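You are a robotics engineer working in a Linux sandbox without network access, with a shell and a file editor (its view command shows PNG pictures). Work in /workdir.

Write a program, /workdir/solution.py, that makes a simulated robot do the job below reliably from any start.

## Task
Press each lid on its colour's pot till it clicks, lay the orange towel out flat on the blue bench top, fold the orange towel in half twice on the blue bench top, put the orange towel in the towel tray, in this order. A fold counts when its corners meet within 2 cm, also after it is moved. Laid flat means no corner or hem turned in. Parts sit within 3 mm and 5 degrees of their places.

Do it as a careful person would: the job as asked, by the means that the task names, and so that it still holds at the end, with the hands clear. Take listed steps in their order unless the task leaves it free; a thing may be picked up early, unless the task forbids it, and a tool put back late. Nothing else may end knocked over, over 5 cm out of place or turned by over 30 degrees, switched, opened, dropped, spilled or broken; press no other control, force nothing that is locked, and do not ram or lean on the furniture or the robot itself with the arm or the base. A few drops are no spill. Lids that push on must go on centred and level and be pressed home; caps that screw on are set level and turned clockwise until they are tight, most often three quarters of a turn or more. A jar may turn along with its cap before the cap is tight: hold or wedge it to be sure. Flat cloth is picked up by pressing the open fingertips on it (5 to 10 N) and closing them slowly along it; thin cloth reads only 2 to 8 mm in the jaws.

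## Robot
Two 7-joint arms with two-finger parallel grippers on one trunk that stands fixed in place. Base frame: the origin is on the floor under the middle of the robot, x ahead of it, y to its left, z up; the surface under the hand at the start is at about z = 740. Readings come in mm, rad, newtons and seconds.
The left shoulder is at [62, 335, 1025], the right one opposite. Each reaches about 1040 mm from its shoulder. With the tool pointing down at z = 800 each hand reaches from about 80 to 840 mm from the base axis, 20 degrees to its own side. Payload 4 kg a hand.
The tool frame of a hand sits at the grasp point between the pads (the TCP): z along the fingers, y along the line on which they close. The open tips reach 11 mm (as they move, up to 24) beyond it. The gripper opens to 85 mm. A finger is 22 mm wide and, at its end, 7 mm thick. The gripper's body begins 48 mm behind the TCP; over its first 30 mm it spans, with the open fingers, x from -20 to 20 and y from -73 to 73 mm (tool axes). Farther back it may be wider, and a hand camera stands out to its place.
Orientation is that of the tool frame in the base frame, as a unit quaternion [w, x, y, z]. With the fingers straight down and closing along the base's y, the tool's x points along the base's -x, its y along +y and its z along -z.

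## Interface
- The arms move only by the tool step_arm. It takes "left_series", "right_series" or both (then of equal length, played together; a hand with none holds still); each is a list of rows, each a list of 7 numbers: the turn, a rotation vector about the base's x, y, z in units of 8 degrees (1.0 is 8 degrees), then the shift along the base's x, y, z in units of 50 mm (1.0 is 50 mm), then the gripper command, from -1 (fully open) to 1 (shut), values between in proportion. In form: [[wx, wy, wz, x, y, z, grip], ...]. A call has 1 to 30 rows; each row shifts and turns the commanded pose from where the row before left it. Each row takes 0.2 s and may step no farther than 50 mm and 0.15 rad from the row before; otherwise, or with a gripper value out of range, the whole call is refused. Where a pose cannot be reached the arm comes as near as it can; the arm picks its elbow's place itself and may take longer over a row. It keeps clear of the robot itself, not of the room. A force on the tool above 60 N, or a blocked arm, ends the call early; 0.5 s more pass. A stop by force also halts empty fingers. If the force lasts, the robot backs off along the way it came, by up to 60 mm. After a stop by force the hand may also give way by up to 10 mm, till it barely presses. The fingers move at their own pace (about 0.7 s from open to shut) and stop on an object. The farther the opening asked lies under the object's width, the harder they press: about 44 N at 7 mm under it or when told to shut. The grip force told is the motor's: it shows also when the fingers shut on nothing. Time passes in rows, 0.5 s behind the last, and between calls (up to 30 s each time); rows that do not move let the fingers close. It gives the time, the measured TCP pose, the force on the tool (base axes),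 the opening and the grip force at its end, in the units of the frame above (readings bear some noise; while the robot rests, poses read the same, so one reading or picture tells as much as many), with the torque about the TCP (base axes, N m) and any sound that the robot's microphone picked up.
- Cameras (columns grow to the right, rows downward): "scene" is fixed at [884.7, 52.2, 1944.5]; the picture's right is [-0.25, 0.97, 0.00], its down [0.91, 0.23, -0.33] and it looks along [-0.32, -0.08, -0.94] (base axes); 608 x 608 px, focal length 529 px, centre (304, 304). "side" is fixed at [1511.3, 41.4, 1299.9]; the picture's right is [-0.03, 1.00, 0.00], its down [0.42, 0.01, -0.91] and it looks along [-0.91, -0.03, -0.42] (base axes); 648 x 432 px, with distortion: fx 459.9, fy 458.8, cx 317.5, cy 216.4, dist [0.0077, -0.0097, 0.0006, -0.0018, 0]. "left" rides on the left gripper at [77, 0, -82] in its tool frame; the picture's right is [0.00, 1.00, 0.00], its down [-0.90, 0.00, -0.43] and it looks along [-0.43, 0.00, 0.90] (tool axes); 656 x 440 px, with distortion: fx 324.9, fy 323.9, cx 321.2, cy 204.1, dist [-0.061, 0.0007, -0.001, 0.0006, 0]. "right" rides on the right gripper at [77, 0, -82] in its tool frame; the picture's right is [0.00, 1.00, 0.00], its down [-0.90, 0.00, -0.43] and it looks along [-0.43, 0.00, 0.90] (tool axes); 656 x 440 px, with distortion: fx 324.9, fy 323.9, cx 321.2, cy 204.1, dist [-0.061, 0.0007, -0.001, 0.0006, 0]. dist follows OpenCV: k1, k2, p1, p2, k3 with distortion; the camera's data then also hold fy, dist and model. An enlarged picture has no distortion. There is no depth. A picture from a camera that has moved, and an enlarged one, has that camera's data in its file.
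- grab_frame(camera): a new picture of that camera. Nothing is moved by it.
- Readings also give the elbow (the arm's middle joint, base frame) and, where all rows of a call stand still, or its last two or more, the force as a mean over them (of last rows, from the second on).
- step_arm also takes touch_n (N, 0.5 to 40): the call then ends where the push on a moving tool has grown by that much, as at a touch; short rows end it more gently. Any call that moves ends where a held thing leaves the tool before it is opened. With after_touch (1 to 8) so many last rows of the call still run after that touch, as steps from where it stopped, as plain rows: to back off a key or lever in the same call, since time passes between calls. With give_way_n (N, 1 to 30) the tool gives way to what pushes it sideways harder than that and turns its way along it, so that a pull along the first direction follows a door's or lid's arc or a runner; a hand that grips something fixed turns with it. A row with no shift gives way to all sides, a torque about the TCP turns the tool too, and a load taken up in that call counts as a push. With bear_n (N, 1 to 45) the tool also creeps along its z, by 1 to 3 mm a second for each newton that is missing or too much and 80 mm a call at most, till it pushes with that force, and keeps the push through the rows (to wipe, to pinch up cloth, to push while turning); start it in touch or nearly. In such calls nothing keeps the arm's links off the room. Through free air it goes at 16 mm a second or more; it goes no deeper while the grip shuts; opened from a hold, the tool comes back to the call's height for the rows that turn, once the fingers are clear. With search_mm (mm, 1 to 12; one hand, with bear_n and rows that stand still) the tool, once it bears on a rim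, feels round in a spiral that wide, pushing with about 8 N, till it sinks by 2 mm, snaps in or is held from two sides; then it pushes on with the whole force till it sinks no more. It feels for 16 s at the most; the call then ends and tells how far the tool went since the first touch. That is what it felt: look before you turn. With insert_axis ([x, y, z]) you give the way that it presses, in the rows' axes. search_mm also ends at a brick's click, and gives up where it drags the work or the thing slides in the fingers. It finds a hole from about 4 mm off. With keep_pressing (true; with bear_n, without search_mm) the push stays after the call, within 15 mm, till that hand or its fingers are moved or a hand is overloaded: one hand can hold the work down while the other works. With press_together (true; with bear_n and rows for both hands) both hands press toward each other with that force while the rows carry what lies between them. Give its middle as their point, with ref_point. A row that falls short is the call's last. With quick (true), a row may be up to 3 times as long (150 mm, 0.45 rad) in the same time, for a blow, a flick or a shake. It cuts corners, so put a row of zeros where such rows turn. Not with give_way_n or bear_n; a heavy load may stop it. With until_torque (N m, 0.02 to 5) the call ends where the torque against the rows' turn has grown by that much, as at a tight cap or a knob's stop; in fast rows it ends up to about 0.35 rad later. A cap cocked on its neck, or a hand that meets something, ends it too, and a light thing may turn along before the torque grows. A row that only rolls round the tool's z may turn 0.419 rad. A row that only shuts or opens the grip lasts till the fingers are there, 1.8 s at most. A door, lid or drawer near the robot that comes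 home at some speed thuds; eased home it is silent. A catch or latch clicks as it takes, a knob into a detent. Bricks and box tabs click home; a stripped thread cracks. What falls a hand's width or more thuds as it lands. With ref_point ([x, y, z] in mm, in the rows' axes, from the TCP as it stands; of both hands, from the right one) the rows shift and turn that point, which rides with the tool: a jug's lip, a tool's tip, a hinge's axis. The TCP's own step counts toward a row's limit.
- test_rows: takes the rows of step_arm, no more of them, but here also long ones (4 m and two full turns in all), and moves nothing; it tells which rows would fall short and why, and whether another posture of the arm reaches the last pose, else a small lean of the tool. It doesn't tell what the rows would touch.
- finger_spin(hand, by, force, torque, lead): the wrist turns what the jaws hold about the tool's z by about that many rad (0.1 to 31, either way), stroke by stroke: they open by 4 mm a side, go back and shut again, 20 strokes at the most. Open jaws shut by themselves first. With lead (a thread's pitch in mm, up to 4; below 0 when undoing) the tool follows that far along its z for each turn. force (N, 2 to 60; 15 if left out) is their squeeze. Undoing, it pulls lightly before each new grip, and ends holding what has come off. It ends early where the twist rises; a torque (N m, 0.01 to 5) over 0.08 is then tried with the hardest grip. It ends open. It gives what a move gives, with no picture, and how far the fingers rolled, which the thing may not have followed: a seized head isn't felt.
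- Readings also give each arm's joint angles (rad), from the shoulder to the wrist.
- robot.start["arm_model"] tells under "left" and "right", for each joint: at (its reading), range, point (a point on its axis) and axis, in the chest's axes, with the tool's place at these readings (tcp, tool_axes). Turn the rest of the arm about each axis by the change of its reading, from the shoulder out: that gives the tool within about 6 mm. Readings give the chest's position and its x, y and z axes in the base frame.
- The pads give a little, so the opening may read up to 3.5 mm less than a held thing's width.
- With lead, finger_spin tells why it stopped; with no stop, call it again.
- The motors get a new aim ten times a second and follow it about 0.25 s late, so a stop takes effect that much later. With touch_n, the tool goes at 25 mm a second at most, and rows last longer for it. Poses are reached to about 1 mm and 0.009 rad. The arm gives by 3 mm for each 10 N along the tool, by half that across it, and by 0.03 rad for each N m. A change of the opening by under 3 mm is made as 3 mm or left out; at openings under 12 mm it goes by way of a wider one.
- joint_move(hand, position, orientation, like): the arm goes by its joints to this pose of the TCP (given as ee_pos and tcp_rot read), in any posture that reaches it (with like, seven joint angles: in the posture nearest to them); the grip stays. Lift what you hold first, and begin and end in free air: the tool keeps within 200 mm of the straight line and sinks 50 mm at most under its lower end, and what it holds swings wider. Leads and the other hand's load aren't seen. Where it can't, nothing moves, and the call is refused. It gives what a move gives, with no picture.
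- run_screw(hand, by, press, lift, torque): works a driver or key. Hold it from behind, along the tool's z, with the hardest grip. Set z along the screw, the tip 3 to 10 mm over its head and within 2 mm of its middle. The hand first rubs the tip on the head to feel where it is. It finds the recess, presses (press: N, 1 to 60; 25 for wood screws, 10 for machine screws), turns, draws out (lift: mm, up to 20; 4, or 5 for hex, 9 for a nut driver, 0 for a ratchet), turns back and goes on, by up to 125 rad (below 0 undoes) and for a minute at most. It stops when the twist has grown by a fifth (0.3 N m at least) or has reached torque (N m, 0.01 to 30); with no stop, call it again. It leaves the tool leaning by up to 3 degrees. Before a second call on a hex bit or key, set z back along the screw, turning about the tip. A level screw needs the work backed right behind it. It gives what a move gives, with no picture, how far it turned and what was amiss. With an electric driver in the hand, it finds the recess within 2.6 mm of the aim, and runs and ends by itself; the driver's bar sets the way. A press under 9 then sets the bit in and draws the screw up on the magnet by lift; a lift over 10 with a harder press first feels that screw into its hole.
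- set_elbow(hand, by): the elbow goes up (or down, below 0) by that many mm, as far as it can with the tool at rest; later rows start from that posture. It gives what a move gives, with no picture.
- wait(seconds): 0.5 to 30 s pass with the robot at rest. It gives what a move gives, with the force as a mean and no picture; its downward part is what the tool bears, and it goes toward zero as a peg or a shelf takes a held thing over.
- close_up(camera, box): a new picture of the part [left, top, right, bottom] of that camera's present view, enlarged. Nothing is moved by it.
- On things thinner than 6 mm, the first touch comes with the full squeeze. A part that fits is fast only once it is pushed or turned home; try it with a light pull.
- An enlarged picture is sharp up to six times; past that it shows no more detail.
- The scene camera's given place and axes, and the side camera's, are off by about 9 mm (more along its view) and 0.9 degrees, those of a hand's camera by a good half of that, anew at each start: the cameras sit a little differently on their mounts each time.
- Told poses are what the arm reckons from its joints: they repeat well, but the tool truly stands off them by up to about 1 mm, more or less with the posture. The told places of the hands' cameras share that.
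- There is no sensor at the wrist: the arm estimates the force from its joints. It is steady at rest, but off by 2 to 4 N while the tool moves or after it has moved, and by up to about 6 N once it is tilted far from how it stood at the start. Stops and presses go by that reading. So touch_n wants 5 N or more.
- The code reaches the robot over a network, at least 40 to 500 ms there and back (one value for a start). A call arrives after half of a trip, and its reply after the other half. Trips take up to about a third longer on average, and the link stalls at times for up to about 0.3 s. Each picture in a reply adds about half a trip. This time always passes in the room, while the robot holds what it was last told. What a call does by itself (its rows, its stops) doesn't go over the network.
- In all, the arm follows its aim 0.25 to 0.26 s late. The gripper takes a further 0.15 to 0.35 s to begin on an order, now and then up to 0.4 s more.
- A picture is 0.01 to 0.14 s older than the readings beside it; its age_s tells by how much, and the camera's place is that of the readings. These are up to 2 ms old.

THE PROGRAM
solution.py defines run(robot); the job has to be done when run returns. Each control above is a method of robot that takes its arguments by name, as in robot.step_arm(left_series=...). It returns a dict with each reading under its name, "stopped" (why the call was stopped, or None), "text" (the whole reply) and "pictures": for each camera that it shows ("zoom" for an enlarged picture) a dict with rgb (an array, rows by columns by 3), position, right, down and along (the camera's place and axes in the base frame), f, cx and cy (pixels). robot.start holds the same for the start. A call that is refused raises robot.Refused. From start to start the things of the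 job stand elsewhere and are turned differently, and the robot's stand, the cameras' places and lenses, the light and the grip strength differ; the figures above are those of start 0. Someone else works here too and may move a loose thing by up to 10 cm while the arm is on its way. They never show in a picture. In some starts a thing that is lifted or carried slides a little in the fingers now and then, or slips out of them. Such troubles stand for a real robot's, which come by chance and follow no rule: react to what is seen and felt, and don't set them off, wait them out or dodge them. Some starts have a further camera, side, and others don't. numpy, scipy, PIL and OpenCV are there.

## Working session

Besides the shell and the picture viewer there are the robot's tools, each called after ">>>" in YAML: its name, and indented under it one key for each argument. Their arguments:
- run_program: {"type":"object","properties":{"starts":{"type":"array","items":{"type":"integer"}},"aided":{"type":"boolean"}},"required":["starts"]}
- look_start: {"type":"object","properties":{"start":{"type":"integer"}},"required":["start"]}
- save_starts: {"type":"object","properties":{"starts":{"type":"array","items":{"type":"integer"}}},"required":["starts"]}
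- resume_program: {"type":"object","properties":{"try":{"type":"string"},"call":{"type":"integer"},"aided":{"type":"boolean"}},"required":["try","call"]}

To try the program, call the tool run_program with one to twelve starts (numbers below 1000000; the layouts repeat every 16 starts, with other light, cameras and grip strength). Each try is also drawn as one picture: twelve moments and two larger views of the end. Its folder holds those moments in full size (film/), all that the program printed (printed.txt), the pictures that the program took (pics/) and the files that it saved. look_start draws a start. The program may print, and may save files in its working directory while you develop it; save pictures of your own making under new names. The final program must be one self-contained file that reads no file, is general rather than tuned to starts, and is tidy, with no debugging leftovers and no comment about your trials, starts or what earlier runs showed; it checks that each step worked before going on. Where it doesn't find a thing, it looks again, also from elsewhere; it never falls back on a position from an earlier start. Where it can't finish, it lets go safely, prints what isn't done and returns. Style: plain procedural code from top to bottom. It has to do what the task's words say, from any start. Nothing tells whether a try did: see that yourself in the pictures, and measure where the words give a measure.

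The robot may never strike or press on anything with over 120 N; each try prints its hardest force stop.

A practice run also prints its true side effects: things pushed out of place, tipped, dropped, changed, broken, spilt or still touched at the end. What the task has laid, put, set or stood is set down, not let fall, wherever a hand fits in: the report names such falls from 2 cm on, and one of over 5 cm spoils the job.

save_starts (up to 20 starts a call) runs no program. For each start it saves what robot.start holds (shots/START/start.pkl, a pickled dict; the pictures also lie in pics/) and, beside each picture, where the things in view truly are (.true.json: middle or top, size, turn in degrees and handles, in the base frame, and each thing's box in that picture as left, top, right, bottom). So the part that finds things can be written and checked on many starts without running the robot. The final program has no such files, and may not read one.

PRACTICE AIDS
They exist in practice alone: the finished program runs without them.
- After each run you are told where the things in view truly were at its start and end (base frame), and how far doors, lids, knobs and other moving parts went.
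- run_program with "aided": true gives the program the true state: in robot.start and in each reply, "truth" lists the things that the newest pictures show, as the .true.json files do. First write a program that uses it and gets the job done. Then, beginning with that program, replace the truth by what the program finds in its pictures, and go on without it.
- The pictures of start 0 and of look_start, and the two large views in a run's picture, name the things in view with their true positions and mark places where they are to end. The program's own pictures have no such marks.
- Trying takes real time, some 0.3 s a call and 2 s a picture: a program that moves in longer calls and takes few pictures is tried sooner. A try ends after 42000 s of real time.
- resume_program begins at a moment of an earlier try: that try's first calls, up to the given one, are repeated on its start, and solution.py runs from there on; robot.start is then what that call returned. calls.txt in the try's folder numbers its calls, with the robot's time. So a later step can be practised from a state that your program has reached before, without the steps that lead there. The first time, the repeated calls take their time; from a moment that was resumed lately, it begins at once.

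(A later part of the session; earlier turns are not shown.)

```bash
cd /workdir && cat src/50_handling.py src/90_run.py
```

```text
# ---------------------------------------------------------------- handling the towel
#
# A grip is a place, the direction along which the fingers close there, and the direction in which the cloth is to
# lead off toward the other hand. Cloth buckles best along its weave, so the fingers close along an edge if one shows.

PINCH_OPENING = 40.0
EASING = 14.0        # how far a new pinch is lifted before its thickness is read
FIRM_GRIP = 17.0     # newtons
HEM_INSET, SIDE_INSET = 28.0, 18.0   # how far in from the hem and from the side a corner is pinched


class Lost(Exception):
    """The towel is not held, or does not lie, as it should."""


def thickness(hand):
    return float(reading(hand, "gripper_width"))


def has_cloth(hand):
    return aim[hand][6] == 0 and thickness(hand) >= 0.8


def fingertips(hand):
    return aim[hand][:3] + tool_axes(aim[hand])[:, 2] * tip_reach(aim[hand][6])


def tips_pose(place, height, yaw, opening, lean):
    """The pose that has its fingertips over a place, their lowest edge that high above the bench."""
    at = pose(place, BENCH + height + 11 * np.sin(np.radians(length(lean))), yaw, opening, lean)
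    return shifted(at, -tool_axes(at)[:, 2] * tip_reach(opening))


def level_pose(hand, place, height, yaw, opening, lean=(0, 0)):
    """A pose with both fingertips equally high, as near that yaw and lean as the reach allows."""
    outward = bearing(hand, place)
    askew = wrap(yaw - outward, 180)
    for swivel in range(0, 91, 10):
        eased = np.sign(askew) * min(swivel, abs(askew))
        way = heading(outward + askew - eased)
        for tilt in sorted(range(-24, 25 + swivel // 3, 2), key=lambda tilt: abs(tilt - way @ lean)):
            at = tips_pose(place, height, yaw - eased, opening, tilt * way)
            if within_reach(hand, at) and within_reach(hand, shifted(at, [0, 0, 45])):
                return at
    raise Lost


def holding(hand, place, height, lead, lean=(0, 0)):
    """The pose that holds the pinched cloth over a place, leading off from the fingers along `lead`."""
    outward = bearing(hand, place)
    yaw = outward + 180 + np.clip(wrap(angle_of(lead) - state["twist"][hand] - outward - 180), -140, 140)
    for tilt in sorted(range(-30, 82, 2), key=abs):
        at = tips_pose(place, height, yaw, 0, lean + tilt * heading(outward))
        if within_reach(hand, at):
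            break
    return at


def kept_apart(places, pose_for):
    """Poses over a place for each hand, leant apart as far as wrists and cameras need; a far hand leans least."""
    for lean in range(0, 32, 2):
        toward = {hand: unit(places.get(OTHER[hand], place) - place) for hand, place in places.items()}
        poses = {hand: pose_for(hand, lean * min(1, 1 + way[0]) * way) for hand, way in toward.items()}
        wrists = [at[:3] - HAND_LENGTH * tool_axes(at)[:, 2] for at in poses.values()]
        cameras = [at[:3] + tool_axes(at) @ CAMERA_PLACE for at in poses.values()]
        if len(poses) == 1 or (length(wrists[0] - wrists[1]) > 240 and length(cameras[0] - cameras[1]) > 110):
            break
    return poses


def both_holding(middle, height, span, line=90.0):
    """Both hands either side of a place, `line` pointing from the right one to the left one."""
    places = {hand: middle + SIDE[hand] * heading(line) * span / 2 for hand in HANDS}
    return kept_apart(places, lambda hand, lean: holding(hand, places[hand], height, -SIDE[hand] * heading(line), lean))


def pinch_yaw(hand, place, closing, lead):
    """Of the two yaws that close the fingers along a direction, the one that leaves the wrist room to turn."""
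    wanted = angle_of(lead) + 180 + 45 * SIDE[hand]
    middle = bearing(hand, place) + 180
    turn = wrap(wanted + wrap(angle_of(closing) + 90 - wanted, 180) - middle)
    return middle + (turn if abs(turn) <= 118 else wrap(turn + 180))


def pressing_poses(grips, opening):
    """The poses that put the fingertips on the bench at these grips."""
    def pressing(hand, lean):
        return level_pose(hand, grips[hand][0], -2, pinch_yaw(hand, *grips[hand]), opening, lean)

    return kept_apart({hand: grip[0] for hand, grip in grips.items()}, pressing)


def hover(poses):
    for hand, at in sorted(poses.items()):
        arrived = travel(hand, shifted(at, [0, 0, 45]), height=at[2] + 90 * (length(aim[hand][:2] - at[:2]) > 30))
        if not arrived or length(reading(hand, "ft_force")) > 12:
            raise Lost


def touch_down(poses, pile):
    """Brings the hovering fingertips down on cloth that is at most `pile` high."""
    move({hand: shifted(at, [0, 0, pile + 6]) for hand, at in poses.items()}, step=20)
    move(poses, step=5, touch_n=6)


def finger_rows(hands, opening, pace, drift=None):
    """Legs that open or shut the fingers by `pace` a row, their tips level; each hand shifts by its drift meanwhile."""
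    before = max(aim[hand][6] for hand in hands)
    legs = []
    for part in np.linspace(0, 1, round(abs(opening - before) / pace) + 1)[1:]:
        width = before + part * (opening - before)
        sink = tip_reach(before) - tip_reach(width)
        # Rows that also shift a little do not wait for the fingers, which then move evenly.
        legs.append({hand: shifted(aim[hand], sink * tool_axes(aim[hand])[:, 2]
                                   + part * (drift or {}).get(hand, np.array([0.5, 0, 0])), width) for hand in hands})
    return legs


def work_fingers(hands, opening, force, drift=None):
    """Opens or shuts the fingers slowly while they press on the cloth."""
    move({"rows": 2}, *finger_rows(hands, opening, 5, drift), bear_n=force)


def tighten(hands, thickest):
    """Jaws that have come to rest on cloth without squeezing it flat do so once they are slackened and shut again."""
    for _ in range(3):
        slack = [hand for hand in hands
                 if thickness(hand) > (1 if reading(hand, "grasp_force") < FIRM_GRIP else thickest)]
        if slack:
            note('slack', [(hand, thickness(hand), float(reading(hand, 'grasp_force'))) for hand in slack])  #dev
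            move(*[{"rows": rows, **{hand: shifted(aim[hand], [0, 0, rise], part * (thickness(hand) + 3)) for hand in slack}}
                   for rise, part, rows in ((-8, 0, 2), (-9, 1, 2), (-8, 0, 4), (0, 0, 2))])


def ease_up(grips, thickest=OPEN):
    """Lifts new holds a little: the fingers only shut fully, and show what they have, once they are off the bench."""
    halfway, lifted = ({hand: shifted(aim[hand], [0, 0, part * EASING]) for hand in grips} for part in (0.5, 1))
    move(halfway, {"rows": 1}, lifted, {"rows": 1}, step=EASING / 4)
    tighten(grips, thickest)
    for hand, (place, closing, lead) in grips.items():
        state["twist"][hand] = angle_of(lead) - aim[hand][5]
        note('pinched', hand, np.round(place), 'w', thickness(hand), 'g', reading(hand, 'grasp_force'), 'lean', round(length(aim[hand][3:5])), 'twist', round(wrap(state['twist'][hand])))  #dev


def ease_down(hands):
    move({hand: shifted(aim[hand], [0, 0, -EASING]) for hand in hands}, step=EASING / 4)


def withdraw(hands):
    move({hand: shifted(aim[hand], -50 * tool_axes(aim[hand])[:, 2]) for hand in hands}, step=17)


def let_go(hands, opening=50.0):
    set_opening(hands, opening)
    withdraw(hands)


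def pinch(grips, pile):
    """Presses the open fingertips on the cloth and closes them along it; tells whether each hand holds a fold."""
    poses = pressing_poses(grips, PINCH_OPENING)
    hover(poses)
    touch_down(poses, pile)
    empty = list(grips)
    for last in (False, True):
        work_fingers(empty, 0, 9)
        ease_up({hand: grips[hand] for hand in empty})
        empty = [hand for hand in grips if thickness(hand) <= 1]
        if not empty:
            return True
        ease_down(grips if last else empty)
        work_fingers(grips if last else empty, PINCH_OPENING, 6)
    withdraw(grips)
    return False


def smooth_out(strokes, pile):
    """Sets two fingertips down at a place and spreads them: one holds the cloth, the other wipes it outward."""
    grips = {hand: (place + 6 * outward, outward, -outward) for hand, (place, outward) in strokes.items()}
    poses = pressing_poses(grips, 12)
    closing = {hand: heading(at[5] + 90) for hand, at in poses.items()}
    outward = {hand: way * np.sign(way @ strokes[hand][1]) for hand, way in closing.items()}
    hover(poses)
    touch_down({hand: shifted(at, [0, 0, 0, *(2 * outward[hand])]) for hand, at in poses.items()}, pile)
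    work_fingers(strokes, 70, 7, {hand: np.append(29 * way, 0) for hand, way in outward.items()})
    withdraw(strokes)
    report('smoothed')  #dev


def fingers_fit(place, closing):
    reach = PINCH_OPENING / 2 + 14
    return all(room_at(point) > 3 for point in patch(place, closing, (-reach, 0, reach), left_of(closing), (-13, 13)))


def corner_grip(corner, deep=False):
    """A grip at a point of the outline where the fingers have room, or None."""
    tip, hem, side, inward = (corner[part] for part in ("tip", "hem", "side", "inward"))
    grips = [(tip + depth * inward, heading(angle_of(inward) + turn), inward)
             for depth in (32, 44, 56) for turn in (0, 30, -30, 60, -60)]
    if corner["woven"] and deep:
        grips.insert(0, (tip + 60 * inward, side, inward))
    elif corner["woven"]:
        grips[:0] = [(tip + (SIDE_INSET + more) * hem + (HEM_INSET + further) * side, side, hem)
                     for more, further in ((0, 0), (12, 0), (0, 12))]
    return next((grip for grip in grips if fingers_fit(*grip[:2])), None)


def take_corner(hand, corner, deep=False):
    """Looks closely at a point of the outline and pinches it up; gives it as seen then, or None."""
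    expected = corner["tip"]
    for _ in range(2):
        grip = corner_grip(corner, deep)
        if grip is None:
            return None
        turn = wrap(pinch_yaw(hand, *grip) - bearing(hand, grip[0]) - 180)
        plan = plan_of(look(hand, corner["tip"] + 10 * corner["inward"], BENCH, 250, np.clip(turn, -90, 90)))
        close = [seen for seen in corners_of(plan) if length(seen["tip"] - expected) < 45]
        note('examine', hand, np.round(corner['tip']), [(np.round(c['tip']), c['flaws']) for c in close])  #dev
        if close and close[0]["flaw"] < max(1, corner["flaw"]):
            corner = close[0]
        elif close:
            corner = dict(corner, tip=nearest([seen["tip"] for seen in close], expected, 45))
        grip = corner_grip(corner, deep)
        if grip is None or not share(plan, "cloth", grip[0]):
            return None
        if pinch({hand: grip}, 14.0 if corner["flaw"] < 1 else 30.0):
            return corner
    return None


def carry(*legs, step=40.0):
    """Moves hands that hold the towel, and makes sure that they still do."""
    arrived = move(*legs, step=step)
    if not arrived or not all(has_cloth(hand) for hand in HANDS if any(hand in leg for leg in legs)):
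        raise Lost


def held_line():
    """Middle, span and direction of the line from the right hand's fingertips to the left one's."""
    left, right = fingertips("left")[:2], fingertips("right")[:2]
    return (left + right) / 2, length(left - right), angle_of(left - right)


def hoist(to, height, span, line):
    """Lifts the towel with both hands till it hangs free, then takes it over a place."""
    middle, _, start = held_line()
    turn = wrap(line - start)
    carry({hand: leant_out(hand, shifted(aim[hand], [0, 0, 20])) for hand in HANDS}, step=10)
    carry(*[both_holding(middle + part ** 2 * (to - middle), 20 + min(1, 1.6 * part) * (height - 20), span,
                         start + part * turn) for part in np.linspace(0, 1, 9)[1:]], step=32)


def tauten(middle, height, most):
    """Draws the hands apart till the cloth between them pulls; gives a span that keeps it nearly taut."""
    taut = not move(both_holding(middle, height, most), step=2.5, touch_n=8)
    span = held_line()[1] - 7 * taut
    note('taut', taut, round(span), reading('left', 'ft_force'), reading('right', 'ft_force'))  #dev
    return span


def laying_path(end, direction, hanging, last_height=5.0):
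    """Places and heights for a hold that lets hanging cloth touch down trailing, and lays it out up to `end`."""
    stations = [(1.25 * hanging + 70, hanging + 7), (hanging + 10, hanging - 18), (hanging - 40, hanging - 38),
                (40, 28), (0, last_height)]
    return [(end - way * direction, height) for way, height in stations]


def put_down():
    """Lowers whatever the hands still hold onto the free strip of bench and lets go of it."""
    holders = [hand for hand in HANDS if has_cloth(hand)]
    if len(holders) == 2:
        move(both_holding(strip_place(330), 330, min(held_line()[1], 240)))
    for hand in HANDS:
        if hand not in holders[:1] and length(aim[hand][:3] - rest_pose(hand)[:3]) > 30:
            let_go([hand])
            park(hand)
    for hand in holders[:1]:
        lead = (0, -SIDE[hand])
        move({hand: leant_out(hand, shifted(aim[hand], [0, 0, max(0.0, 930 - aim[hand][2])]))},
             {hand: holding(hand, strip_place(400), 420, lead)}, {hand: holding(hand, strip_place(130), 20, lead), "step": 30})
        let_go([hand])


def run(robot):
    robot = Trace(robot); globals()['note'] = robot.note  #dev
    take_over(robot)
    steps = [(cap_pots, "pressing all lids on"), (see_to_towel, "spreading and folding the towel and putting it in the tray")]
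    try:
        while steps:
            steps[0][0]()
            del steps[0]
        print("The lids are on, and the towel lies folded in the tray.")
    except Trouble as trouble:
        print(f"Stopped, as {trouble}. Not done:", "; ".join(words for _, words in steps))
    for hand in HANDS:
        park(hand)


def side_view():  #dev
    if 'side' in state["robot"].start["pictures"]: state["robot"].grab_frame(camera="side")  #dev
def report(tag):  #dev
    for t in state['reply'].get('truth', []):  #dev
        if t['name'] == 'orange towel':  #dev
            o = np.array(t['own_corners']); d = lambda i, j: round(length(o[i] - o[j]))  #dev
            note('REPORT', tag, 'hems', d(0, 1), d(3, 2), 'sides', d(0, 3), d(1, 2), 'diag', d(0, 2), d(1, 3), 'top', t['top_z'], 'open', t['lies_open'], np.round(o - [0, 0, 740]).astype(int).tolist())  #dev
```

```bash
cd /workdir && cat src/60_spread.py dev/exp44.py; ls runs | tail -30; ls dev
```

```text
# ---------------------------------------------------------------- laying it out flat

HEM_SPAN = TOWEL_WIDTH - 2 * SIDE_INSET   # between two holds on the corners of a hem
HEM_DROP = TOWEL_LENGTH - HEM_INSET - 8   # how far the towel hangs down from them
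CLEAN = 0.8                               # the most flaw that a corner may have to be trusted as one of the towel's own


def hand_for(corner):
    """The hand that, holding this corner, has the hem hanging on the robot's side of its fingers."""
    return "left" if left_of(corner["hem"]) @ corner["side"] > 0 else "right"


def can_pinch(hand, corner):
    try:
        pressing_poses({hand: corner_grip(corner)}, PINCH_OPENING)
    except Lost:
        return False
    return True


def take_hold(plan, stacked, skip):
    """Pinches the towel at its best corner after `skip` of them; gives the hand, and whether that corner is clean.

    Once it has been folded, its own corners are those on the near right.
    """
    corners = [corner for corner in corners_of(plan) if corner_grip(corner)]
    if stacked:
        corners.sort(key=lambda corner: corner["tip"].sum())
    for corner in (corners[skip:] + corners[:skip])[:4]:
        fitting = hand_for(corner) if corner["woven"] else "left" if corner["inward"][1] < 0 else "right"
        hand = fitting if can_pinch(fitting, corner) else OTHER[fitting]
        park(OTHER[hand])
        taken = take_corner(hand, corner)
        if taken:
            return hand, taken["flaw"] < CLEAN and hand_for(taken) == hand
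    raise Lost


def trail_out(hand):
    """Hangs the towel from a hand and trails it out on the bench; gives the corners at its end, the best first."""
    side = SIDE[hand]
    rise = leant_out(hand, shifted(aim[hand], [0, 0, max(0.0, 930 - aim[hand][2])]))
    carry({hand: rise}, {hand: holding(hand, strip_place(210, -side * 140), 530, (0, -side))}, {"rows": 3})
    carry({hand: holding(hand, strip_place(210, side * 120), 270, (0, -side))},
          {hand: holding(hand, strip_place(210, side * 225), 150, (0, -side))}, step=30)
    expected = strip_place(210, -side * 60)
    plan = plan_of(look(OTHER[hand], expected, BENCH, 400, side * 90 - bearing(OTHER[hand], expected)))
    trailing = [corner for corner in corners_of(plan)
                if length(corner["tip"] - fingertips(hand)[:2]) > 215 and side * corner["inward"][1] > -0.2]
    note('trailing', [(np.round(c['tip']), c['flaws']) for c in trailing])  #dev
    return sorted(trailing, key=lambda corner: 40 * np.clip(corner["flaw"], 1, 2) + side * corner["tip"][1])


def leave_lying(hand):
    """Lowers a hold to the bench and lets go, without disturbing the rest of the towel."""
    park(OTHER[hand])
    place = np.clip(fingertips(hand)[:2], strip_place(0, -160), strip_place(600, 160))
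    move({hand: holding(hand, place, 15, (0, -SIDE[hand]))}, step=30)
    let_go([hand])


def lay_as_triangle(keeper):
    """Lays the towel down from two opposite ends and lets go of one; the corners between point to the robot."""
    free, side = OTHER[keeper], SIDE[keeper]
    span = np.clip(held_line()[1] - 10, 240, 320)
    carry(both_holding(strip_place(200), 280, span), both_holding(strip_place(150), 390, span))
    span = tauten(strip_place(150), 390, 390)
    carry(both_holding(strip_place(20), 330, span), {"rows": 2}, step=25)
    side_view()  #dev
    aside = next((side * way for way in range(-20, 90, 10)
                  if room_at(strip_place(360, side * (way - span / 2))) > 60), side * 90)
    carry(both_holding(strip_place(125), 215, span), both_holding(strip_place(320, aside), 72, span),
          both_holding(strip_place(360, aside), 68, span), step=26)
    carry({free: holding(free, strip_place(360, aside - side * (span / 2 - 15)), 20, (0, side)),
           keeper: holding(keeper, fingertips(keeper)[:2], 66, (0, -side), np.array([0, -side * 14]))}, step=20)
    let_go([free])
    raise_elbow(keeper)


def take_other_end_of_hem(keeper):
    """Looks for the corner whose hem runs to the hand that holds the triangle, and pinches it with the other."""
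    free, held = OTHER[keeper], fingertips(keeper)[:2]
    corners = corners_of(plan_of(look(free, held - [200, SIDE[keeper] * 150], BENCH, 380)))
    note('peaks', keeper, np.round(held), [(np.round(c['tip']), round(float(c['flaw']), 1), round(c['hem'] @ unit(held - c['tip']), 2), round(length(held - c['tip']))) for c in corners])  #dev
    for corner in corners:
        to_keeper = held - corner["tip"]
        if corner["woven"] and corner["hem"] @ unit(to_keeper) > 0.88 and 155 < length(to_keeper) < TOWEL_WIDTH + 5:
            return take_corner(free, corner) is not None
    return False


def take_hem_by_triangle(plan, stacked, skip):
    """Tries to get hold of both ends of a hem of the crumpled towel; where it cannot, it leaves cleaner corners bare."""
    keeper, trusted = take_hold(plan, stacked, skip)
    trailing = trail_out(keeper)
    if not trailing:
        put_down()
        return False
    trusted = trusted and thickness(keeper) < 3.5
    note('keeper', keeper, trusted, thickness(keeper), [round(float(c['flaw']), 1) for c in trailing])  #dev
    if trusted or all(corner["flaw"] >= CLEAN for corner in trailing):
        if any(take_corner(OTHER[keeper], corner, deep=trusted) for corner in trailing[:2]):
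            lay_as_triangle(keeper)
            if take_other_end_of_hem(keeper):
                return True
    leave_lying(keeper)
    return False


def take_bare_hem(ends):
    """Pinches both ends of a hem at once; tells whether it has them."""
    left, right = sorted(ends, key=lambda end: -end["tip"][1] - 0.15 * SIDE[hand_for(end)] * TOWEL_WIDTH / 2)
    return pinch({"left": corner_grip(left), "right": corner_grip(right)}, 24)


def lay_from_hem():
    """Lays the towel down toward the robot, till the held hem is past the bench's edge and can fall open there.

    A towel that trails bunched up would slide off, so that one is left well in on the bench.
    """
    span = np.clip(held_line()[1], 200, HEM_SPAN - 8)
    hoist(strip_place(300), HEM_DROP + 45, span, 90)
    span = tauten(strip_place(300), HEM_DROP + 45, HEM_SPAN)
    path = laying_path(strip_place(-24), heading(180), HEM_DROP)
    carry(both_holding(path[0][0], HEM_DROP + 30, span), both_holding(*path[0], span), {"rows": 2}, step=25)
    side_view()  #dev
    carry(*[both_holding(*station, span) for station in path[1:-1]], step=24)
    inner_strip = patch(strip_place(120), heading(0), range(0, 290, 10), heading(90), range(-200, 201, 10))
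    covered = share(plan_of(view_from("scene")), "cloth", inner_strip)
    note('covered', round(covered, 2))  #dev
    depth, height = (max(-50, 212 - state["near"]), 12) if covered > 0.47 else (130, 28)
    carry(both_holding(strip_place(depth), height, span), step=24)
    report('laid')  #dev
    let_go(HANDS)


def hangs_over_edge(outline):
    """Whether the towel lies open across the bench's near edge."""
    at_edge = outline[outline[:, 0] < state["near"] + 15]
    far_end = outline[outline[:, 0] > outline[:, 0].max() - 70]
    return len(at_edge) > 0 and np.ptp(at_edge[:, 1]) > 200 and np.ptp(far_end[:, 1]) > 250


def front():
    """How far in from the near edge the hands can work on a hem."""
    return max(31, 315 - state["near"])


def draw_in(plan):
    """Presses the shut fingertips on the towel's far end and slides it till all of it is on the bench."""
    shape = shape_of(plan)
    far = shape["corners"][np.argsort(shape["corners"][:, 0])[2:]]
    across = unit(far[0] - far[1]) * np.sign(far[0][1] - far[1][1])
    start, goal = far.mean(0) + 75 * left_of(across), strip_place(front() + TOWEL_LENGTH - 75)

    def pressing(part):
        way = unit(across + part * (heading(90) - across))
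        return {hand: level_pose(hand, start + part * (goal - start) + SIDE[hand] * 122 * way, -2, 180, 0) for hand in HANDS}

    hover(pressing(0))
    touch_down(pressing(0), 12)
    move({"rows": 2}, *[{hand: shifted(at, [0, 0, 2]) for hand, at in pressing(part).items()}
                        for part in np.linspace(0.1, 1, 10)], step=16, bear_n=7)
    withdraw(HANDS)


def lies_flat(shape):
    """Whether the towel shows its full size, straight edges and all four corners."""
    full_size = np.all(shape["sizes"] > [TOWEL_LENGTH - 6, TOWEL_WIDTH - 15])
    return full_size and shape["ends"].max() < 15 and shape["gaps"].max() < 9 and shape["stray"] < 3.2


def nearly_flat(shape):
    return np.all(shape["sizes"] > [TOWEL_LENGTH - 70, TOWEL_WIDTH - 14]) and shape["stray"] < 4.2


def smooth_corners(shape):
    """Wipes out the corners that are curled or turned in, and the near hem if that is folded back."""
    along, folded_back = shape["along"], TOWEL_LENGTH - shape["sizes"][0]
    for end in (-1, 1):
        strokes = {}
        for corner, gap in zip(shape["corners"], shape["gaps"]):
            side = np.sign((corner - shape["centre"]) @ left_of(along))
            hand, outward = "left" if side > 0 else "right", unit(end * along + side * left_of(along))
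            if end * (corner - shape["centre"]) @ along < 0:
                continue
            if end < 0 and folded_back > 12:
                strokes[hand] = (corner + (folded_back + 26) * along - side * 30 * left_of(along), -along)
            elif gap > 6:
                strokes[hand] = (corner - max(70, 2 * gap + 26) * outward, outward)
        note('strokes', end, list(strokes))  #dev
        if strokes:
            for hand in set(HANDS) - set(strokes):
                park(hand)
            smooth_out(strokes, 14)


def spread_towel(stacked):
    """Lays the towel out flat, choosing each move by how it lies; gives its plan.

    `stacked` tells that it may still be folded, so that what looks like a corner is several of them.
    """
    draws = wipes = hem_grasps = losses = curls = 0
    while True:
        plan = overview()
        shape = shape_of(plan)
        curled = lies_flat(shape) and curls < 2 and corner_stands_up(shape)
        if lies_flat(shape) and not curled:
            return plan
        stacked = stacked and not nearly_flat(shape)
        hems = [hem for hem in bare_hems(plan) if all(corner_grip(end) for end in hem)]
        if curled:
            curls += 1
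            hems.sort(key=lambda hem: hem[0]["tip"][0])
        try:
            if hangs_over_edge(plan["outline"]) and draws < 2 and not stacked:
                note('ACTION draw')  #dev
                draws += 1
                draw_in(plan)
            elif nearly_flat(shape) and wipes < 1 and not curled:
                note('ACTION smooth')  #dev
                wipes += 1
                smooth_corners(shape)
            elif state["reply"]["time"] > state["deadline"]:
                raise Trouble("the towel could not be laid out flat in time")
            else:
                note('ACTION', hem_grasps, [[(np.round(c['tip']), round(float(c['flaw']), 1)) for c in hem] for hem in hems])  #dev
                if hems and hem_grasps < 3 and not stacked:
                    hem_grasps += 1
                    held = take_bare_hem(hems[-1 if nearly_flat(shape) else 0])
                else:
                    hem_grasps = 0
                    held = take_hem_by_triangle(plan, stacked, losses % 3)
                stacked, losses = False, 0
                if held:
                    lay_from_hem()
                    draws = wipes = 0
        except Lost:
            note('LOST', __import__('traceback').format_exc().split('File')[-2:])  #dev
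            losses += 1
            put_down()
exec(open('/workdir/dev/common.py').read())
TOWEL_TIME = 330
f3=lambda v:'('+' '.join(f'{x:3.0f}' for x in v)+')'
def report(tag):
    for t in state['reply'].get('truth', []):
        if t['name'] == 'orange towel':
            o = np.array(t['own_corners']); d = lambda i, j: round(length(o[i] - o[j]))
            note('REPORT', tag, 'hems', d(0, 1), d(3, 2), 'sides', d(0, 3), d(1, 2), 'diag', d(0, 2), d(1, 3), 'top', t['top_z'], 'open', t['lies_open'], np.round(o - [0, 0, 740]).astype(int).tolist())
_move=move
def move(*a,**k):
    if state['reply']['time']>state.get('deadline',1e9)+40:
        state['deadline']=1e9; raise Trouble('hard stop')
    return _move(*a,**k)
_fa=fold_across
def fold_across(plan):
    o=own(); near=np.argsort(o[:,0])[:2]; far=np.argsort(o[:,0])[2:]
    T,t=near[np.argsort(o[near,1])]; B,b=far[np.argsort(o[far,1])]; state['ids']=(T,B,t,b)
    return _fa(plan)
def holds2(holds,corner,angle,way,height,lag,drop=29,tilt=0):
    places = {hand: corner + turned([0, way], angle) + turned(hold, angle - lag) for hand, hold in holds.items()}
    heights = {"right": height, "left": height - np.interp(height, (20, 110), (0, drop))}
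    return kept_apart(places, lambda hand, lean: holding(hand, places[hand], heights[hand], -SIDE[hand] * heading(angle - lag), lean+np.array([0,-tilt])))
BACK=[(94,134,11),(92,126,10),(56,82,6),(26,42,2),(-11,9,0)]
V0=[(-148,264,11),(-24,238,11),(20,216,11),(62,172,11)]
VAR={'base':(0,V0,BACK),
 'full':(-45,[(-120,264,11),(-24,238,11),(20,216,11),(62,172,11),(140,110,8),(185,60,4)],[(140,90,8),(98,120,10)]+BACK[2:]),
 'level':(0,[(w,h,0,0) for w,h,l in V0],[(w,h,0,0) for w,h,l in BACK]),
 'lag20':(0,[(w,h,20) for w,h,l in V0],BACK),
 'nodrag':(0,[(-50,268,6),(-36,244,6),(5,208,8),(50,168,11)],BACK),
 'mid':(-45,[(-120,264,11),(-24,238,11),(20,216,11),(62,172,11),(130,125,6),(180,120,6)],[(98,124,10)]+BACK[2:]),
 'tilt':(0,[(w,h,l,29,28) for w,h,l in V0],[(94,134,11,29,10)]+BACK[1:]),
 'low':(0,[(w,h,4,55) for w,h,l in V0],BACK)}
_ld=lay_doubled
def lay_doubled(holds,start,start_angle):
    state['deadline']=state['reply']['time']+420
    T,B,t,b=state['ids']; names=list(VAR)[1:]; import os; n=int(os.getcwd().split('start')[-1]); k=n%len(names)
    here,ang=start,start_angle
    for name in ['base']+names[k:]+names[:k]:
        off,out,back=VAR[name]; corner=np.array([start[0],state['middle']-17+off]); way,_,lag=out[0][:3]
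        carry(*[holds2(holds,here+p*(corner+[0,way]-here),(1-p)*ang,0,40+p*242,p*lag,*out[0][3:]) for p in np.linspace(.2,1,5)],{'rows':3},step=30)
        o=own(); line='hang '+f3(o[b]-o[t])
        carry(*[holds2(holds,corner,0,*s) for s in out],step=16)
        o=own(); line+=' out '+f3(o[b]-o[t])+' at '+f3(o[b][:2]-corner)
        if name in('base','full'): side_view()
        here,ang=free_corner(o[b][:2],0) if name not in ('full','mid') else (o[b][:2],-3); b0=o[b]
        carry(*[holds2(holds,here,ang,*s) for s in back],step=16)
        o=own(); note('VAR',name,line,'back',f3(o[b]-o[t]),'moved',f3(o[b]-b0),'ang',round(ang),'top',truth('orange towel')['top_z']-740,'T',f3(o[T]-fingertips('right')),thickness('right'),thickness('left'))
    r=_ld(holds,np.array([start[0],here[1]]),ang); state['deadline']=state['reply']['time']+75
    return r
_cm=corners_meet; _cs=corner_stands_up
corners_meet=lambda p:_cm(p) or True
_pit=put_in_tray
def put_in_tray(plan):
    try: _pit(plan)
    except Lost: note('LOST tray')
    note('STAGE tray')
    raise Trouble('end')
108_start153
108_start154
108_start155
109_start144
110_start145
111_start140
112_start138
112_start139
112_start140
112_start141
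112_start143
112_start144
112_start146
112_start150
112_start151
112_start152
112_start153
112_start155
113_start156
113_start157
113_start158
113_start159
113_start160
113_start161
113_start162
113_start163
113_start164
113_start165
113_start166
113_start167
70_twohandB.txt
__pycache__
brief.py
calib.pkl
calib.py
calib2.py
centrestat.py
collect.py
common.py
crop.py
curl2.py
curlstat.py
depthstat.py
dry.py
dry2.py
ed.py
exp1.py
exp10.py
exp11.py
exp12.py
exp13.py
exp14.py
exp15.py
exp16.py
exp17.py
exp18.py
exp19.py
exp2.py
exp20.py
exp21.py
exp22.py
exp23.py
exp24.py
exp25.py
exp26.py
exp27.py
exp28.py
exp29.py
exp3.py
exp30.py
exp31.py
exp32.py
exp33.py
exp34.py
exp35.py
exp36.py
exp37.py
exp38.py
exp39.py
exp4.py
exp40.py
exp41.py
exp42.py
exp43.py
exp44.py
exp5.py
exp6.py
exp7.py
exp8.py
exp9.py
expA.py
expB.py
feat.py
feat2.py
flatstat.py
fold1stat.py
fold2stat.py
folded.pkl
grips.py
jaws.py
latch.py
layouts.py
laystat.py
lg.py
lib.py
lidstat.py
mounts.pkl
ov.py
pinches.py
pk.py
plans.pkl
plans2.pkl
prof.py
pstat.py
reach.py
reach2.py
release.py
scenetest.py
shapetest.py
sheet.py
shots.py
show.py
sidecrop.py
stack.py
stack2.py
story.py
stripes.pkl
stripestat.py
tracer.py
transferstat.py
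traytest.py
tri.py
tri2.py
tstat.py
two.sh
viz.py
who.py
zoom.py
zs.py
```

```bash
cd /workdir && python3 dev/release.py '113*' 2>&1 | cut -c1-220 | head -80; cat dev/release.py; cat dev/jaws.py; cat dev/fold2stat.py
```

```text
113_start156
   336 hanging   T ( 14 -86 300) B (  8 -86 279) b ( 10 -80  15) t (  7 -75  18)  b-t (  3  -5  -3) R (  8 -84 308) L (178 -127 279) 2.1
   337 station   T ( 18 124 188) B (  7 125 170) b ( -6 -28   5) t (-10 -16   1)  b-t (  4 -12   4) R ( 15 125 198) L (186  73 167) 2.1
   340 station   T ( 10  64  97) B ( -1  65  79) b ( -6 -27   5) t (-10 -16   1)  b-t (  4 -11   4) R (  7  66 108) L (180  28  85) 2.1
   343 station   T (  4  -1  25) B ( -6  -2   6) b ( -8 -37   6) t (-12 -25   1)  b-t (  4 -12   5) R (  0   0  35) L (178 -19  34) 2.1
   344 released  T ( -9 -21  21) B (-10 -16   4) b ( -8 -38   5) t (-12 -27   1)  b-t (  4 -11   4) R ( -1 -18  75) L (178 -19  34) 2.1
   345 pressed   T (-11 -25  16) B (-11 -27   3) b ( -7 -40   4) t (-11 -28   1)  b-t (  4 -12   3) R ( -0 -30  28) L (178 -19  34) 2.1
   346 released  T (-10 -27  16) B (-10 -29   3) b ( -6 -42   4) t (-11 -30   1)  b-t (  5 -12   3) R ( -0 -30  28) L (213 -19  93) 30.0
   347 after     T (-12 -31  17) B (-11 -31   4) b ( -6 -44   4) t (-12 -32   1)  b-t (  6 -12   3) R ( -3 -35  70) L (213 -19  93) 30.0
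113_start158
   307 hanging   T (  2 -93 283) B ( 10 -95 280) b (  5 -87  18) t ( -2 -78  27)  b-t (  7  -9  -9) R (  4 -90 307) L (181 -137 281) 1.9
   308 station   T (  2 119 175) B (  9 117 169) b ( -0 -29   4) t (-11 -14   1)  b-t ( 11 -15   3) R ( 11 119 197) L (191  65 165) 2.4
   311 station   T ( -2  66  86) B (  5  64  80) b ( -0 -28   4) t (-11 -13   1)  b-t ( 11 -15   3) R (  8  66 107) L (189  23  86) 2.4
   314 station   T ( -9  -2  14) B ( -1  -2   8) b ( -2 -36   4) t (-13 -21   1)  b-t ( 11 -15   3) R (  0   0  36) L (184 -19  33) 2.4
   315 released  T ( -9 -21   9) B ( -3 -20   5) b ( -3 -37   1) t (-14 -22   1)  b-t ( 11 -15   0) R ( -0 -19  75) L (184 -19  33) 2.4
   316 pressed   T ( -9 -33   5) B ( -2 -34   4) b ( -2 -38   1) t (-13 -23   0)  b-t ( 11 -15   1) R (  0 -32  27) L (184 -19  33) 2.4
   317 released  T ( -9 -33   5) B ( -2 -34   4) b ( -2 -38   1) t (-13 -23   0)  b-t ( 11 -15   1) R (  0 -32  27) L (220 -20  93) 30.0
   318 after     T ( -9 -34   4) B ( -2 -34   3) b ( -2 -38   1) t (-13 -23   1)  b-t ( 11 -15   0) R ( -0 -34  72) L (220 -20  93) 30.0
113_start159
   351 hanging   T (  6 -99 285) B ( 15 -101 281) b (  2 -110  27) t (  0 -109  25)  b-t (  2  -1   2) R ( 10 -98 307) L (182 -141 278) 1.9
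   352 station   T (  6 111 178) B ( 14 110 171) b ( -9 -28   3) t (-12 -23   1)  b-t (  3  -5   2) R ( 15 111 198) L (187  63 166) 1.9
   355 station   T ( -2  65  87) B (  6  63  80) b ( -9 -28   3) t (-12 -23   1)  b-t (  3  -5   2) R (  7  64 108) L (181  25  86) 1.9
   358 station   T ( -9  -1  14) B ( -1  -1   8) b (-11 -32   4) t (-14 -27   1)  b-t (  3  -5   3) R (  0   0  35) L (177 -26  34) 1.9
   359 released  T (-11 -25   9) B ( -5 -22   4) b (-10 -35   3) t (-13 -30   1)  b-t (  3  -5   2) R ( -1 -19  75) L (177 -26  34) 1.9
   360 pressed   T (-12 -36   5) B ( -6 -35   4) b ( -9 -36   2) t (-13 -31   1)  b-t (  4  -5   1) R ( -1 -30  27) L (177 -26  34) 1.9
   361 released  T (-12 -36   5) B ( -6 -35   4) b (-10 -36   2) t (-13 -31   1)  b-t (  3  -5   1) R ( -1 -30  27) L (212 -28  92) 30.1
   362 after     T (-12 -36   4) B ( -6 -34   4) b (-10 -37   1) t (-13 -32   1)  b-t (  3  -5   0) R ( -3 -36  71) L (212 -28  92) 30.1
113_start160
   338 hanging   T ( -8 -90 285) B (-10 -90 280) b (  1 -89  20) t ( -5 -80  19)  b-t (  6  -9   1) R ( -6 -87 308) L (163 -127 280) 2.9
   339 station   T ( -9 119 176) B (-11 120 172) b ( -4 -24  17) t (-10  -9   1)  b-t (  6 -15  16) R ( -0 120 198) L (171  76 168) 2.9
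   342 station   T ( -9  63  86) B (-12  63  82) b ( -4 -23  17) t (-10  -9   1)  b-t (  6 -14  16) R ( -1  65 108) L (174  48  86) 2.9
   345 station   T ( -8  -3  13) B (-11  -3   9) b ( -6 -32  17) t (-12 -18   1)  b-t (  6 -14  16) R (  0   0  35) L (176  -1  32) 2.9
   346 released  T ( -5 -28   8) B (-12 -26   5) b ( -5 -46  14) t (-10 -30   1)  b-t (  5 -16  13) R (  0 -18  75) L (176  -1  32) 2.9
   347 pressed   T ( -2 -37   6) B (-10 -36   4) b ( -6 -48   8) t ( -9 -30   1)  b-t (  3 -18   7) R (  1 -30  27) L (176  -1  32) 2.9
   348 released  T ( -3 -37   6) B (-10 -36   4) b ( -6 -48   8) t ( -9 -30   1)  b-t (  3 -18   7) R (  1 -30  27) L (212   0  93) 30.2
   349 after     T ( -3 -37   8) B (-11 -37   7) b ( -6 -47  12) t (-10 -31   1)  b-t (  4 -16  11) R (  1 -34  72) L (212   0  93) 30.2
113_start161
   321 hanging   T ( -6 -98 284) B ( -2 -100 277) b ( 11 -111  13) t (  9 -104  18)  b-t (  2  -7  -5) R ( -0 -98 305) L (174 -141 280) 2.9
   322 station   T ( -3 114 177) B (  1 112 171) b ( -3 -29   5) t ( -7 -15   2)  b-t (  4 -14   3) R (  4 113 198) L (177  68 166) 2.9
   325 station   T ( -5  66  87) B ( -1  65  81) b ( -3 -29   5) t ( -7 -15   2)  b-t (  4 -14   3) R (  3  67 108) L (180  38  84) 2.9
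   328 station   T ( -8  -1  14) B ( -3  -2   7) b ( -4 -33   6) t ( -8 -19   1)  b-t (  4 -14   5) R (  0   0  35) L (181 -10  33) 2.9
   329 released  T ( -6 -16  32) B ( -3 -23   5) b ( -4 -33   3) t ( -9 -19   1)  b-t (  5 -14   2) R (  1 -20  75) L (181 -10  33) 2.9
   330 pressed   T ( -5 -40   3) B ( -3 -32   6) b ( -4 -34   4) t ( -8 -19   0)  b-t (  4 -15   4) R (  0 -32  27) L (181 -10  33) 2.9
   331 released  T (  8 -39   1) B (  7 -31   5) b (  6 -33   3) t (  2 -19   1)  b-t (  4 -14   2) R (  0 -32  27) L (208 -10  87) 31.2
   332 after     T (  0 -33  31) B (  4 -31   5) b (  2 -33   3) t ( -1 -19   1)  b-t (  3 -14   2) R (  1 -35  72) L (208 -10  87) 31.2
113_start162
   400 hanging   T (  7 -102 286) B (  9 -103 278) b ( -1 -115  18) t ( 37 -61  65)  b-t (-38 -54 -47) R ( 19 -102 308) L (182 -159 278) 2.5
   401 station   T (  5 108 178) B (  6 108 170) b ( -7 -30   1) t ( 24  97   1)  b-t (-31 -127   0) R ( 20 107 198) L (184  49 168) 2.5
   404 station   T ( -7  67  87) B ( -6  68  79) b ( -7 -31   1) t ( 24  97   1)  b-t (-31 -128   0) R (  8  68 108) L (175  21  86) 2.5
   407 station   T (-14  -2  15) B (-13  -2   7) b ( -9 -35   1) t ( 25  93   1)  b-t (-34 -128   0) R (  0   0  36) L (173 -26  33) 2.5
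   408 released  T (-14 -24   4) B (-13 -17   2) b ( -9 -37   1) t ( 24  91   1)  b-t (-33 -128   0) R (  0 -19  76) L (173 -26  33) 2.5
   409 pressed   T (-15 -37   1) B (-16 -27   1) b ( -8 -38   1) t ( 24  91   1)  b-t (-32 -129   0) R (  1 -31  27) L (173 -26  33) 2.5
   410 released  T (-15 -37   1) B (-16 -27   1) b ( -8 -38   1) t ( 24  91   1)  b-t (-32 -129   0) R (  1 -31  27) L (209 -25  92) 30.0
   411 after     T (-15 -37   2) B (-16 -29   1) b ( -8 -39   1) t ( 24  91   1)  b-t (-32 -130   0) R ( -1 -35  72) L (209 -25  92) 30.0
113_start163
   329 hanging   T (-35 -87 295) B (-31 -89 281) b ( -9 -96   1) t (-43 -100  34)  b-t ( 34   4 -33) R (-36 -86 308) L (135 -129 278) 2.5
   330 station   T (-33 123 185) B (-30 121 171) b ( -7 -42   4) t (-53   3   1)  b-t ( 46 -45   3) R (-32 123 198) L (138  78 167) 2.5
   333 station   T ( -5  60  95) B ( -2  59  81) b ( -7 -29   4) t (-46  23   1)  b-t ( 39 -52   3) R ( -4  61 108) L (173  38  86) 2.5
   336 station   T ( -1  -0  22) B (  3  -1   8) b (-10 -26   5) t (-44  28   1)  b-t ( 34 -54   4) R (  0   0  34) L (176  -6  33) 2.5
   337 released  T ( -1 -19  16) B ( -1 -12   3) b (-11 -26   5) t (-45  28   1)  b-t ( 34 -54   4) R (  0 -18  75) L (176  -6  33) 2.5
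   338 pressed   T ( -2 -32   6) B ( -1 -14   1) b (-10 -28   1) t (-45  28   1)  b-t ( 35 -56   0) R (  1 -31  26) L (176  -6  33) 2.5
   339 released  T ( -3 -32   8) B ( -1 -14   1) b (-10 -28   1) t (-44  28   1)  b-t ( 34 -56   0) R (  1 -31  26) L (211  -6  94) 29.7
   340 after     T ( -3 -35   1) B ( -3 -13   3) b (-11 -28   3) t (-44  28   1)  b-t ( 33 -56   2) R (  0 -34  71) L (211  -6  94) 29.7
113_start165
   308 hanging   T ( 22 -99 285) B ( 32 -100 283) b ( 18 -108  29) t ( 10 -115  36)  b-t (  9   7  -7) R ( 23 -97 308) L (194 -142 280) 2.5
   309 station   T ( 20 112 175) B ( 30 110 171) b (  2 -23   6) t ( -8  -7   1)  b-t ( 11 -16   5) R ( 28 111 197) L (200  62 167) 2.5
   312 station   T (  2  70  85) B ( 12  69  81) b (  2 -27   6) t (-10 -12   1)  b-t ( 12 -15   5) R ( 10  70 108) L (182  26  86) 2.5
   315 station   T ( -8  -1  13) B (  2  -1   9) b (  0 -38   6) t (-12 -23   1)  b-t ( 12 -15   5) R (  0   0  35) L (178 -17  32) 2.5
   316 released  T (-10 -25   8) B (  0  -9   4) b (  0 -41   5) t (-12 -26   1)  b-t ( 13 -15   4) R (  0 -19  76) L (178 -17  32) 2.5
   317 pressed   T ( -8 -39   1) B (  0  -9   2) b (  2 -42   2) t (-12 -27   1)  b-t ( 13 -15   1) R (  1 -30  26) L (178 -17  32) 2.5
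   318 released  T ( -6 -42   1) B (  6 -11   2) b ( 12 -42   3) t ( -6 -29   1)  b-t ( 17 -13   2) R (  1 -30  26) L (214 -17  93) 30.0
   319 after     T ( -6 -40   1) B (  4 -12   4) b ( 10 -43   2) t ( -8 -30   1)  b-t ( 17 -13   1) R ( -1 -34  73) L (214 -17  93) 30.0
113_start166
   350 hanging   T (  6 -94 290) B ( 10 -96 284) b ( -5 -84  24) t (-10 -84  26)  b-t (  5   1  -2) R (  6 -93 309) L (184 -141 280) 2.3
   351 station   T (  7 118 178) B (  9 116 170) b ( -6 -28   1) t (-12 -24   1)  b-t (  6  -5   0) R ( 11 118 196) L (191  66 166) 2.3
   354 station   T (  1  62  90) B (  4  62  82) b ( -6 -28   1) t (-12 -24   1)  b-t (  6  -5   0) R (  5  64 108) L (188  25  86) 2.3
   357 station   T ( -4  -2  17) B ( -1  -2   9) b ( -8 -32   1) t (-14 -26   1)  b-t (  6  -6   0) R (  0   0  35) L (186 -24  32) 2.3
   358 released  T ( -7 -28   8) B ( -4 -28   7) b ( -8 -34   1) t (-14 -28   1)  b-t (  6  -5   0) R ( -2 -20  75) L (186 -24  32) 2.3
   359 pressed   T ( -9 -38   5) B ( -0 -36   4) b ( -6 -36   2) t (-13 -28   1)  b-t (  7  -8   1) R ( -1 -31  27) L (186 -24  32) 2.3
   360 released  T ( -9 -38   5) B ( -0 -36   4) b ( -6 -36   2) t (-13 -28   1)  b-t (  7  -8   1) R ( -1 -31  27) L (221 -26  93) 29.6
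import sys,glob,numpy as np
sys.path.insert(0,'/workdir/dev')
from fold2stat import calls,f
for run in sorted(sum((glob.glob('/workdir/runs/'+g) for g in sys.argv[1:]),[])):
    C=calls(run)
    for i,c in enumerate(C):
        if any(n=='STAGE flat' for n in c['notes']): top=set(np.argsort(c['tw'][:,0])[:2])
        if any(n=='STAGE fold1' for n in c['notes']):
            o=c['tw']; R=set(np.argsort(o[:,1])[:2]); T=(R&top).pop(); B=(R-top).pop(); t=(top-R).pop(); b=({0,1,2,3}-R-top).pop()
            seq=[]
            for d in C[i+1:]:
                N=' '.join(d['notes'])
                if 'LOST' in N and 'STAGE fold2' not in N: break
                if 'REPORT station' in N or 'REPORT hanging' in N or 'REPORT released' in N or 'REPORT after press' in N or 'REPORT pressed' in N: seq.append((d['n'],N.split('REPORT ')[1].split()[0],d['tw'],d['P']))
                if 'STAGE fold2' in N:
                    k=[j for j,s in enumerate(seq) if s[1]=='hanging'][-1]; p=seq[k+3][3]['r'][0]*[1,1,0]
                    print(run[-12:])
                    for n,tag,o,P in seq[k:]: print(f"   {n} {tag:9s} T {f(o[T]-p)} B {f(o[B]-p)} b {f(o[b]-p)} t {f(o[t]-p)}  b-t {f(o[b]-o[t])} R {f(P['r'][0]-p)} L {f(P['l'][0]-p)} {P['l'][1]}")
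                    break
"""jaws.py cols RUN:n ... : the jaws' part of hand pictures"""
import sys; sys.path.insert(0,'/workdir/dev')
from viz import *
import glob
cols=int(sys.argv[1]); ims=[]
for item in sys.argv[2:]:
    run,ns=item.split(':'); run=sorted(glob.glob('/workdir/runs/*'+run))[-1]
    for n in ns.split(','):
        d=load(f'{run}/shot_{int(n):03d}.pkl'); im=np.ascontiguousarray(d['cam']['rgb'][...,::-1]); cx=int(d['cam']['cx'])
        im=cv2.resize(im[170:410,cx-120:cx+120],(480,480),interpolation=cv2.INTER_CUBIC); cv2.putText(im,run.split('start')[-1]+':'+n+' w '+str(d['state'][d['camera']+'_gripper_width']),(4,16),0,.6,(0,255,255),2); ims.append(im)
grid(ims,cols)
"""per second fold: where the held pair's corners are (top T, bottom B) from the right fingertips, and the final stack"""
import sys,glob,re,numpy as np
def calls(run):
    out=[]; tw=None; P={}
    for l in open(run+'/trace.txt'):
        if re.match(r'\d+ ',l): out.append(dict(n=int(l.split()[0]),head=l.split()[2],notes=[],tw=tw,P=dict(P)))
        elif l.startswith('     towel'): tw=np.array(eval(l[11:l.index('open')]),float)-[0,0,740]; out[-1]['tw']=tw
        elif l.startswith(('     l ','     r ')):
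            P[l[5]]=(np.array(eval(l[7:l.index(']')+1]))-[0,0,740],float(re.search(r'w=([\d.]+)',l)[1])); out[-1]['P']=dict(P)
        elif l.startswith('## ') and out: out[-1]['notes'].append(l[3:].strip())
    return out
f=lambda v:'('+' '.join(f'{x:3.0f}' for x in v)+')'
if __name__=='__main__':
  for run in sorted(glob.glob('/workdir/runs/'+sys.argv[1])):
    C=calls(run); top=None
    for i,c in enumerate(C):
        if any(n=='STAGE flat' for n in c['notes']): top=set(np.argsort(c['tw'][:,0])[:2])
        if any(n=='STAGE fold1' for n in c['notes']):
            o=c['tw']; R=set(np.argsort(o[:,1])[:2]); T=(R&top).pop(); B=(R-top).pop(); t=(top-R).pop(); b=({0,1,2,3}-R-top).pop()
            line=f"{run[-3:]}@{c['n']} B-T {f(o[B]-o[T])} b-t {f(o[b]-o[t])}"; done=False
            for d in C[i+1:]:
                N=' '.join(d['notes']); o=d['tw']
                if 'LOST' in N and 'STAGE fold2' not in N: break
                if 'REPORT eased' in N or 'REPORT hanging' in N: p,w=d['P']['r']; line+=f"\n   {d['n']} {'eased' if 'eased' in N else 'hang '} w {w} T {f(o[T]-p)} B {f(o[B]-p)}"+(f" b-t {f(o[b]-o[t])}" if 'hang' in N else '')
                if 'REPORT station' in N: p,w=d['P']['r']; last=f"\n   {d['n']} down  w {w} T {f(o[T]-p)} B {f(o[B]-p)} b {f(o[b]-p)} t {f(o[t]-p)}"
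                if 'STAGE fold2' in N: line+=last+f"\n   {d['n']} end         T {f(o[T]-p)} B {f(o[B]-p)} b {f(o[b]-p)} t {f(o[t]-p)} MOST {max(np.linalg.norm(u-v) for u in o for v in o):.0f}"; done=True; break
            if done: print(line)
```

```bash
cd /workdir && python3 dev/jaws.py 3 113_start156:278 113_start160:259 113_start162:262 113_start163:288 113_start158:266 113_start165:267
```

```text
(no output)
```

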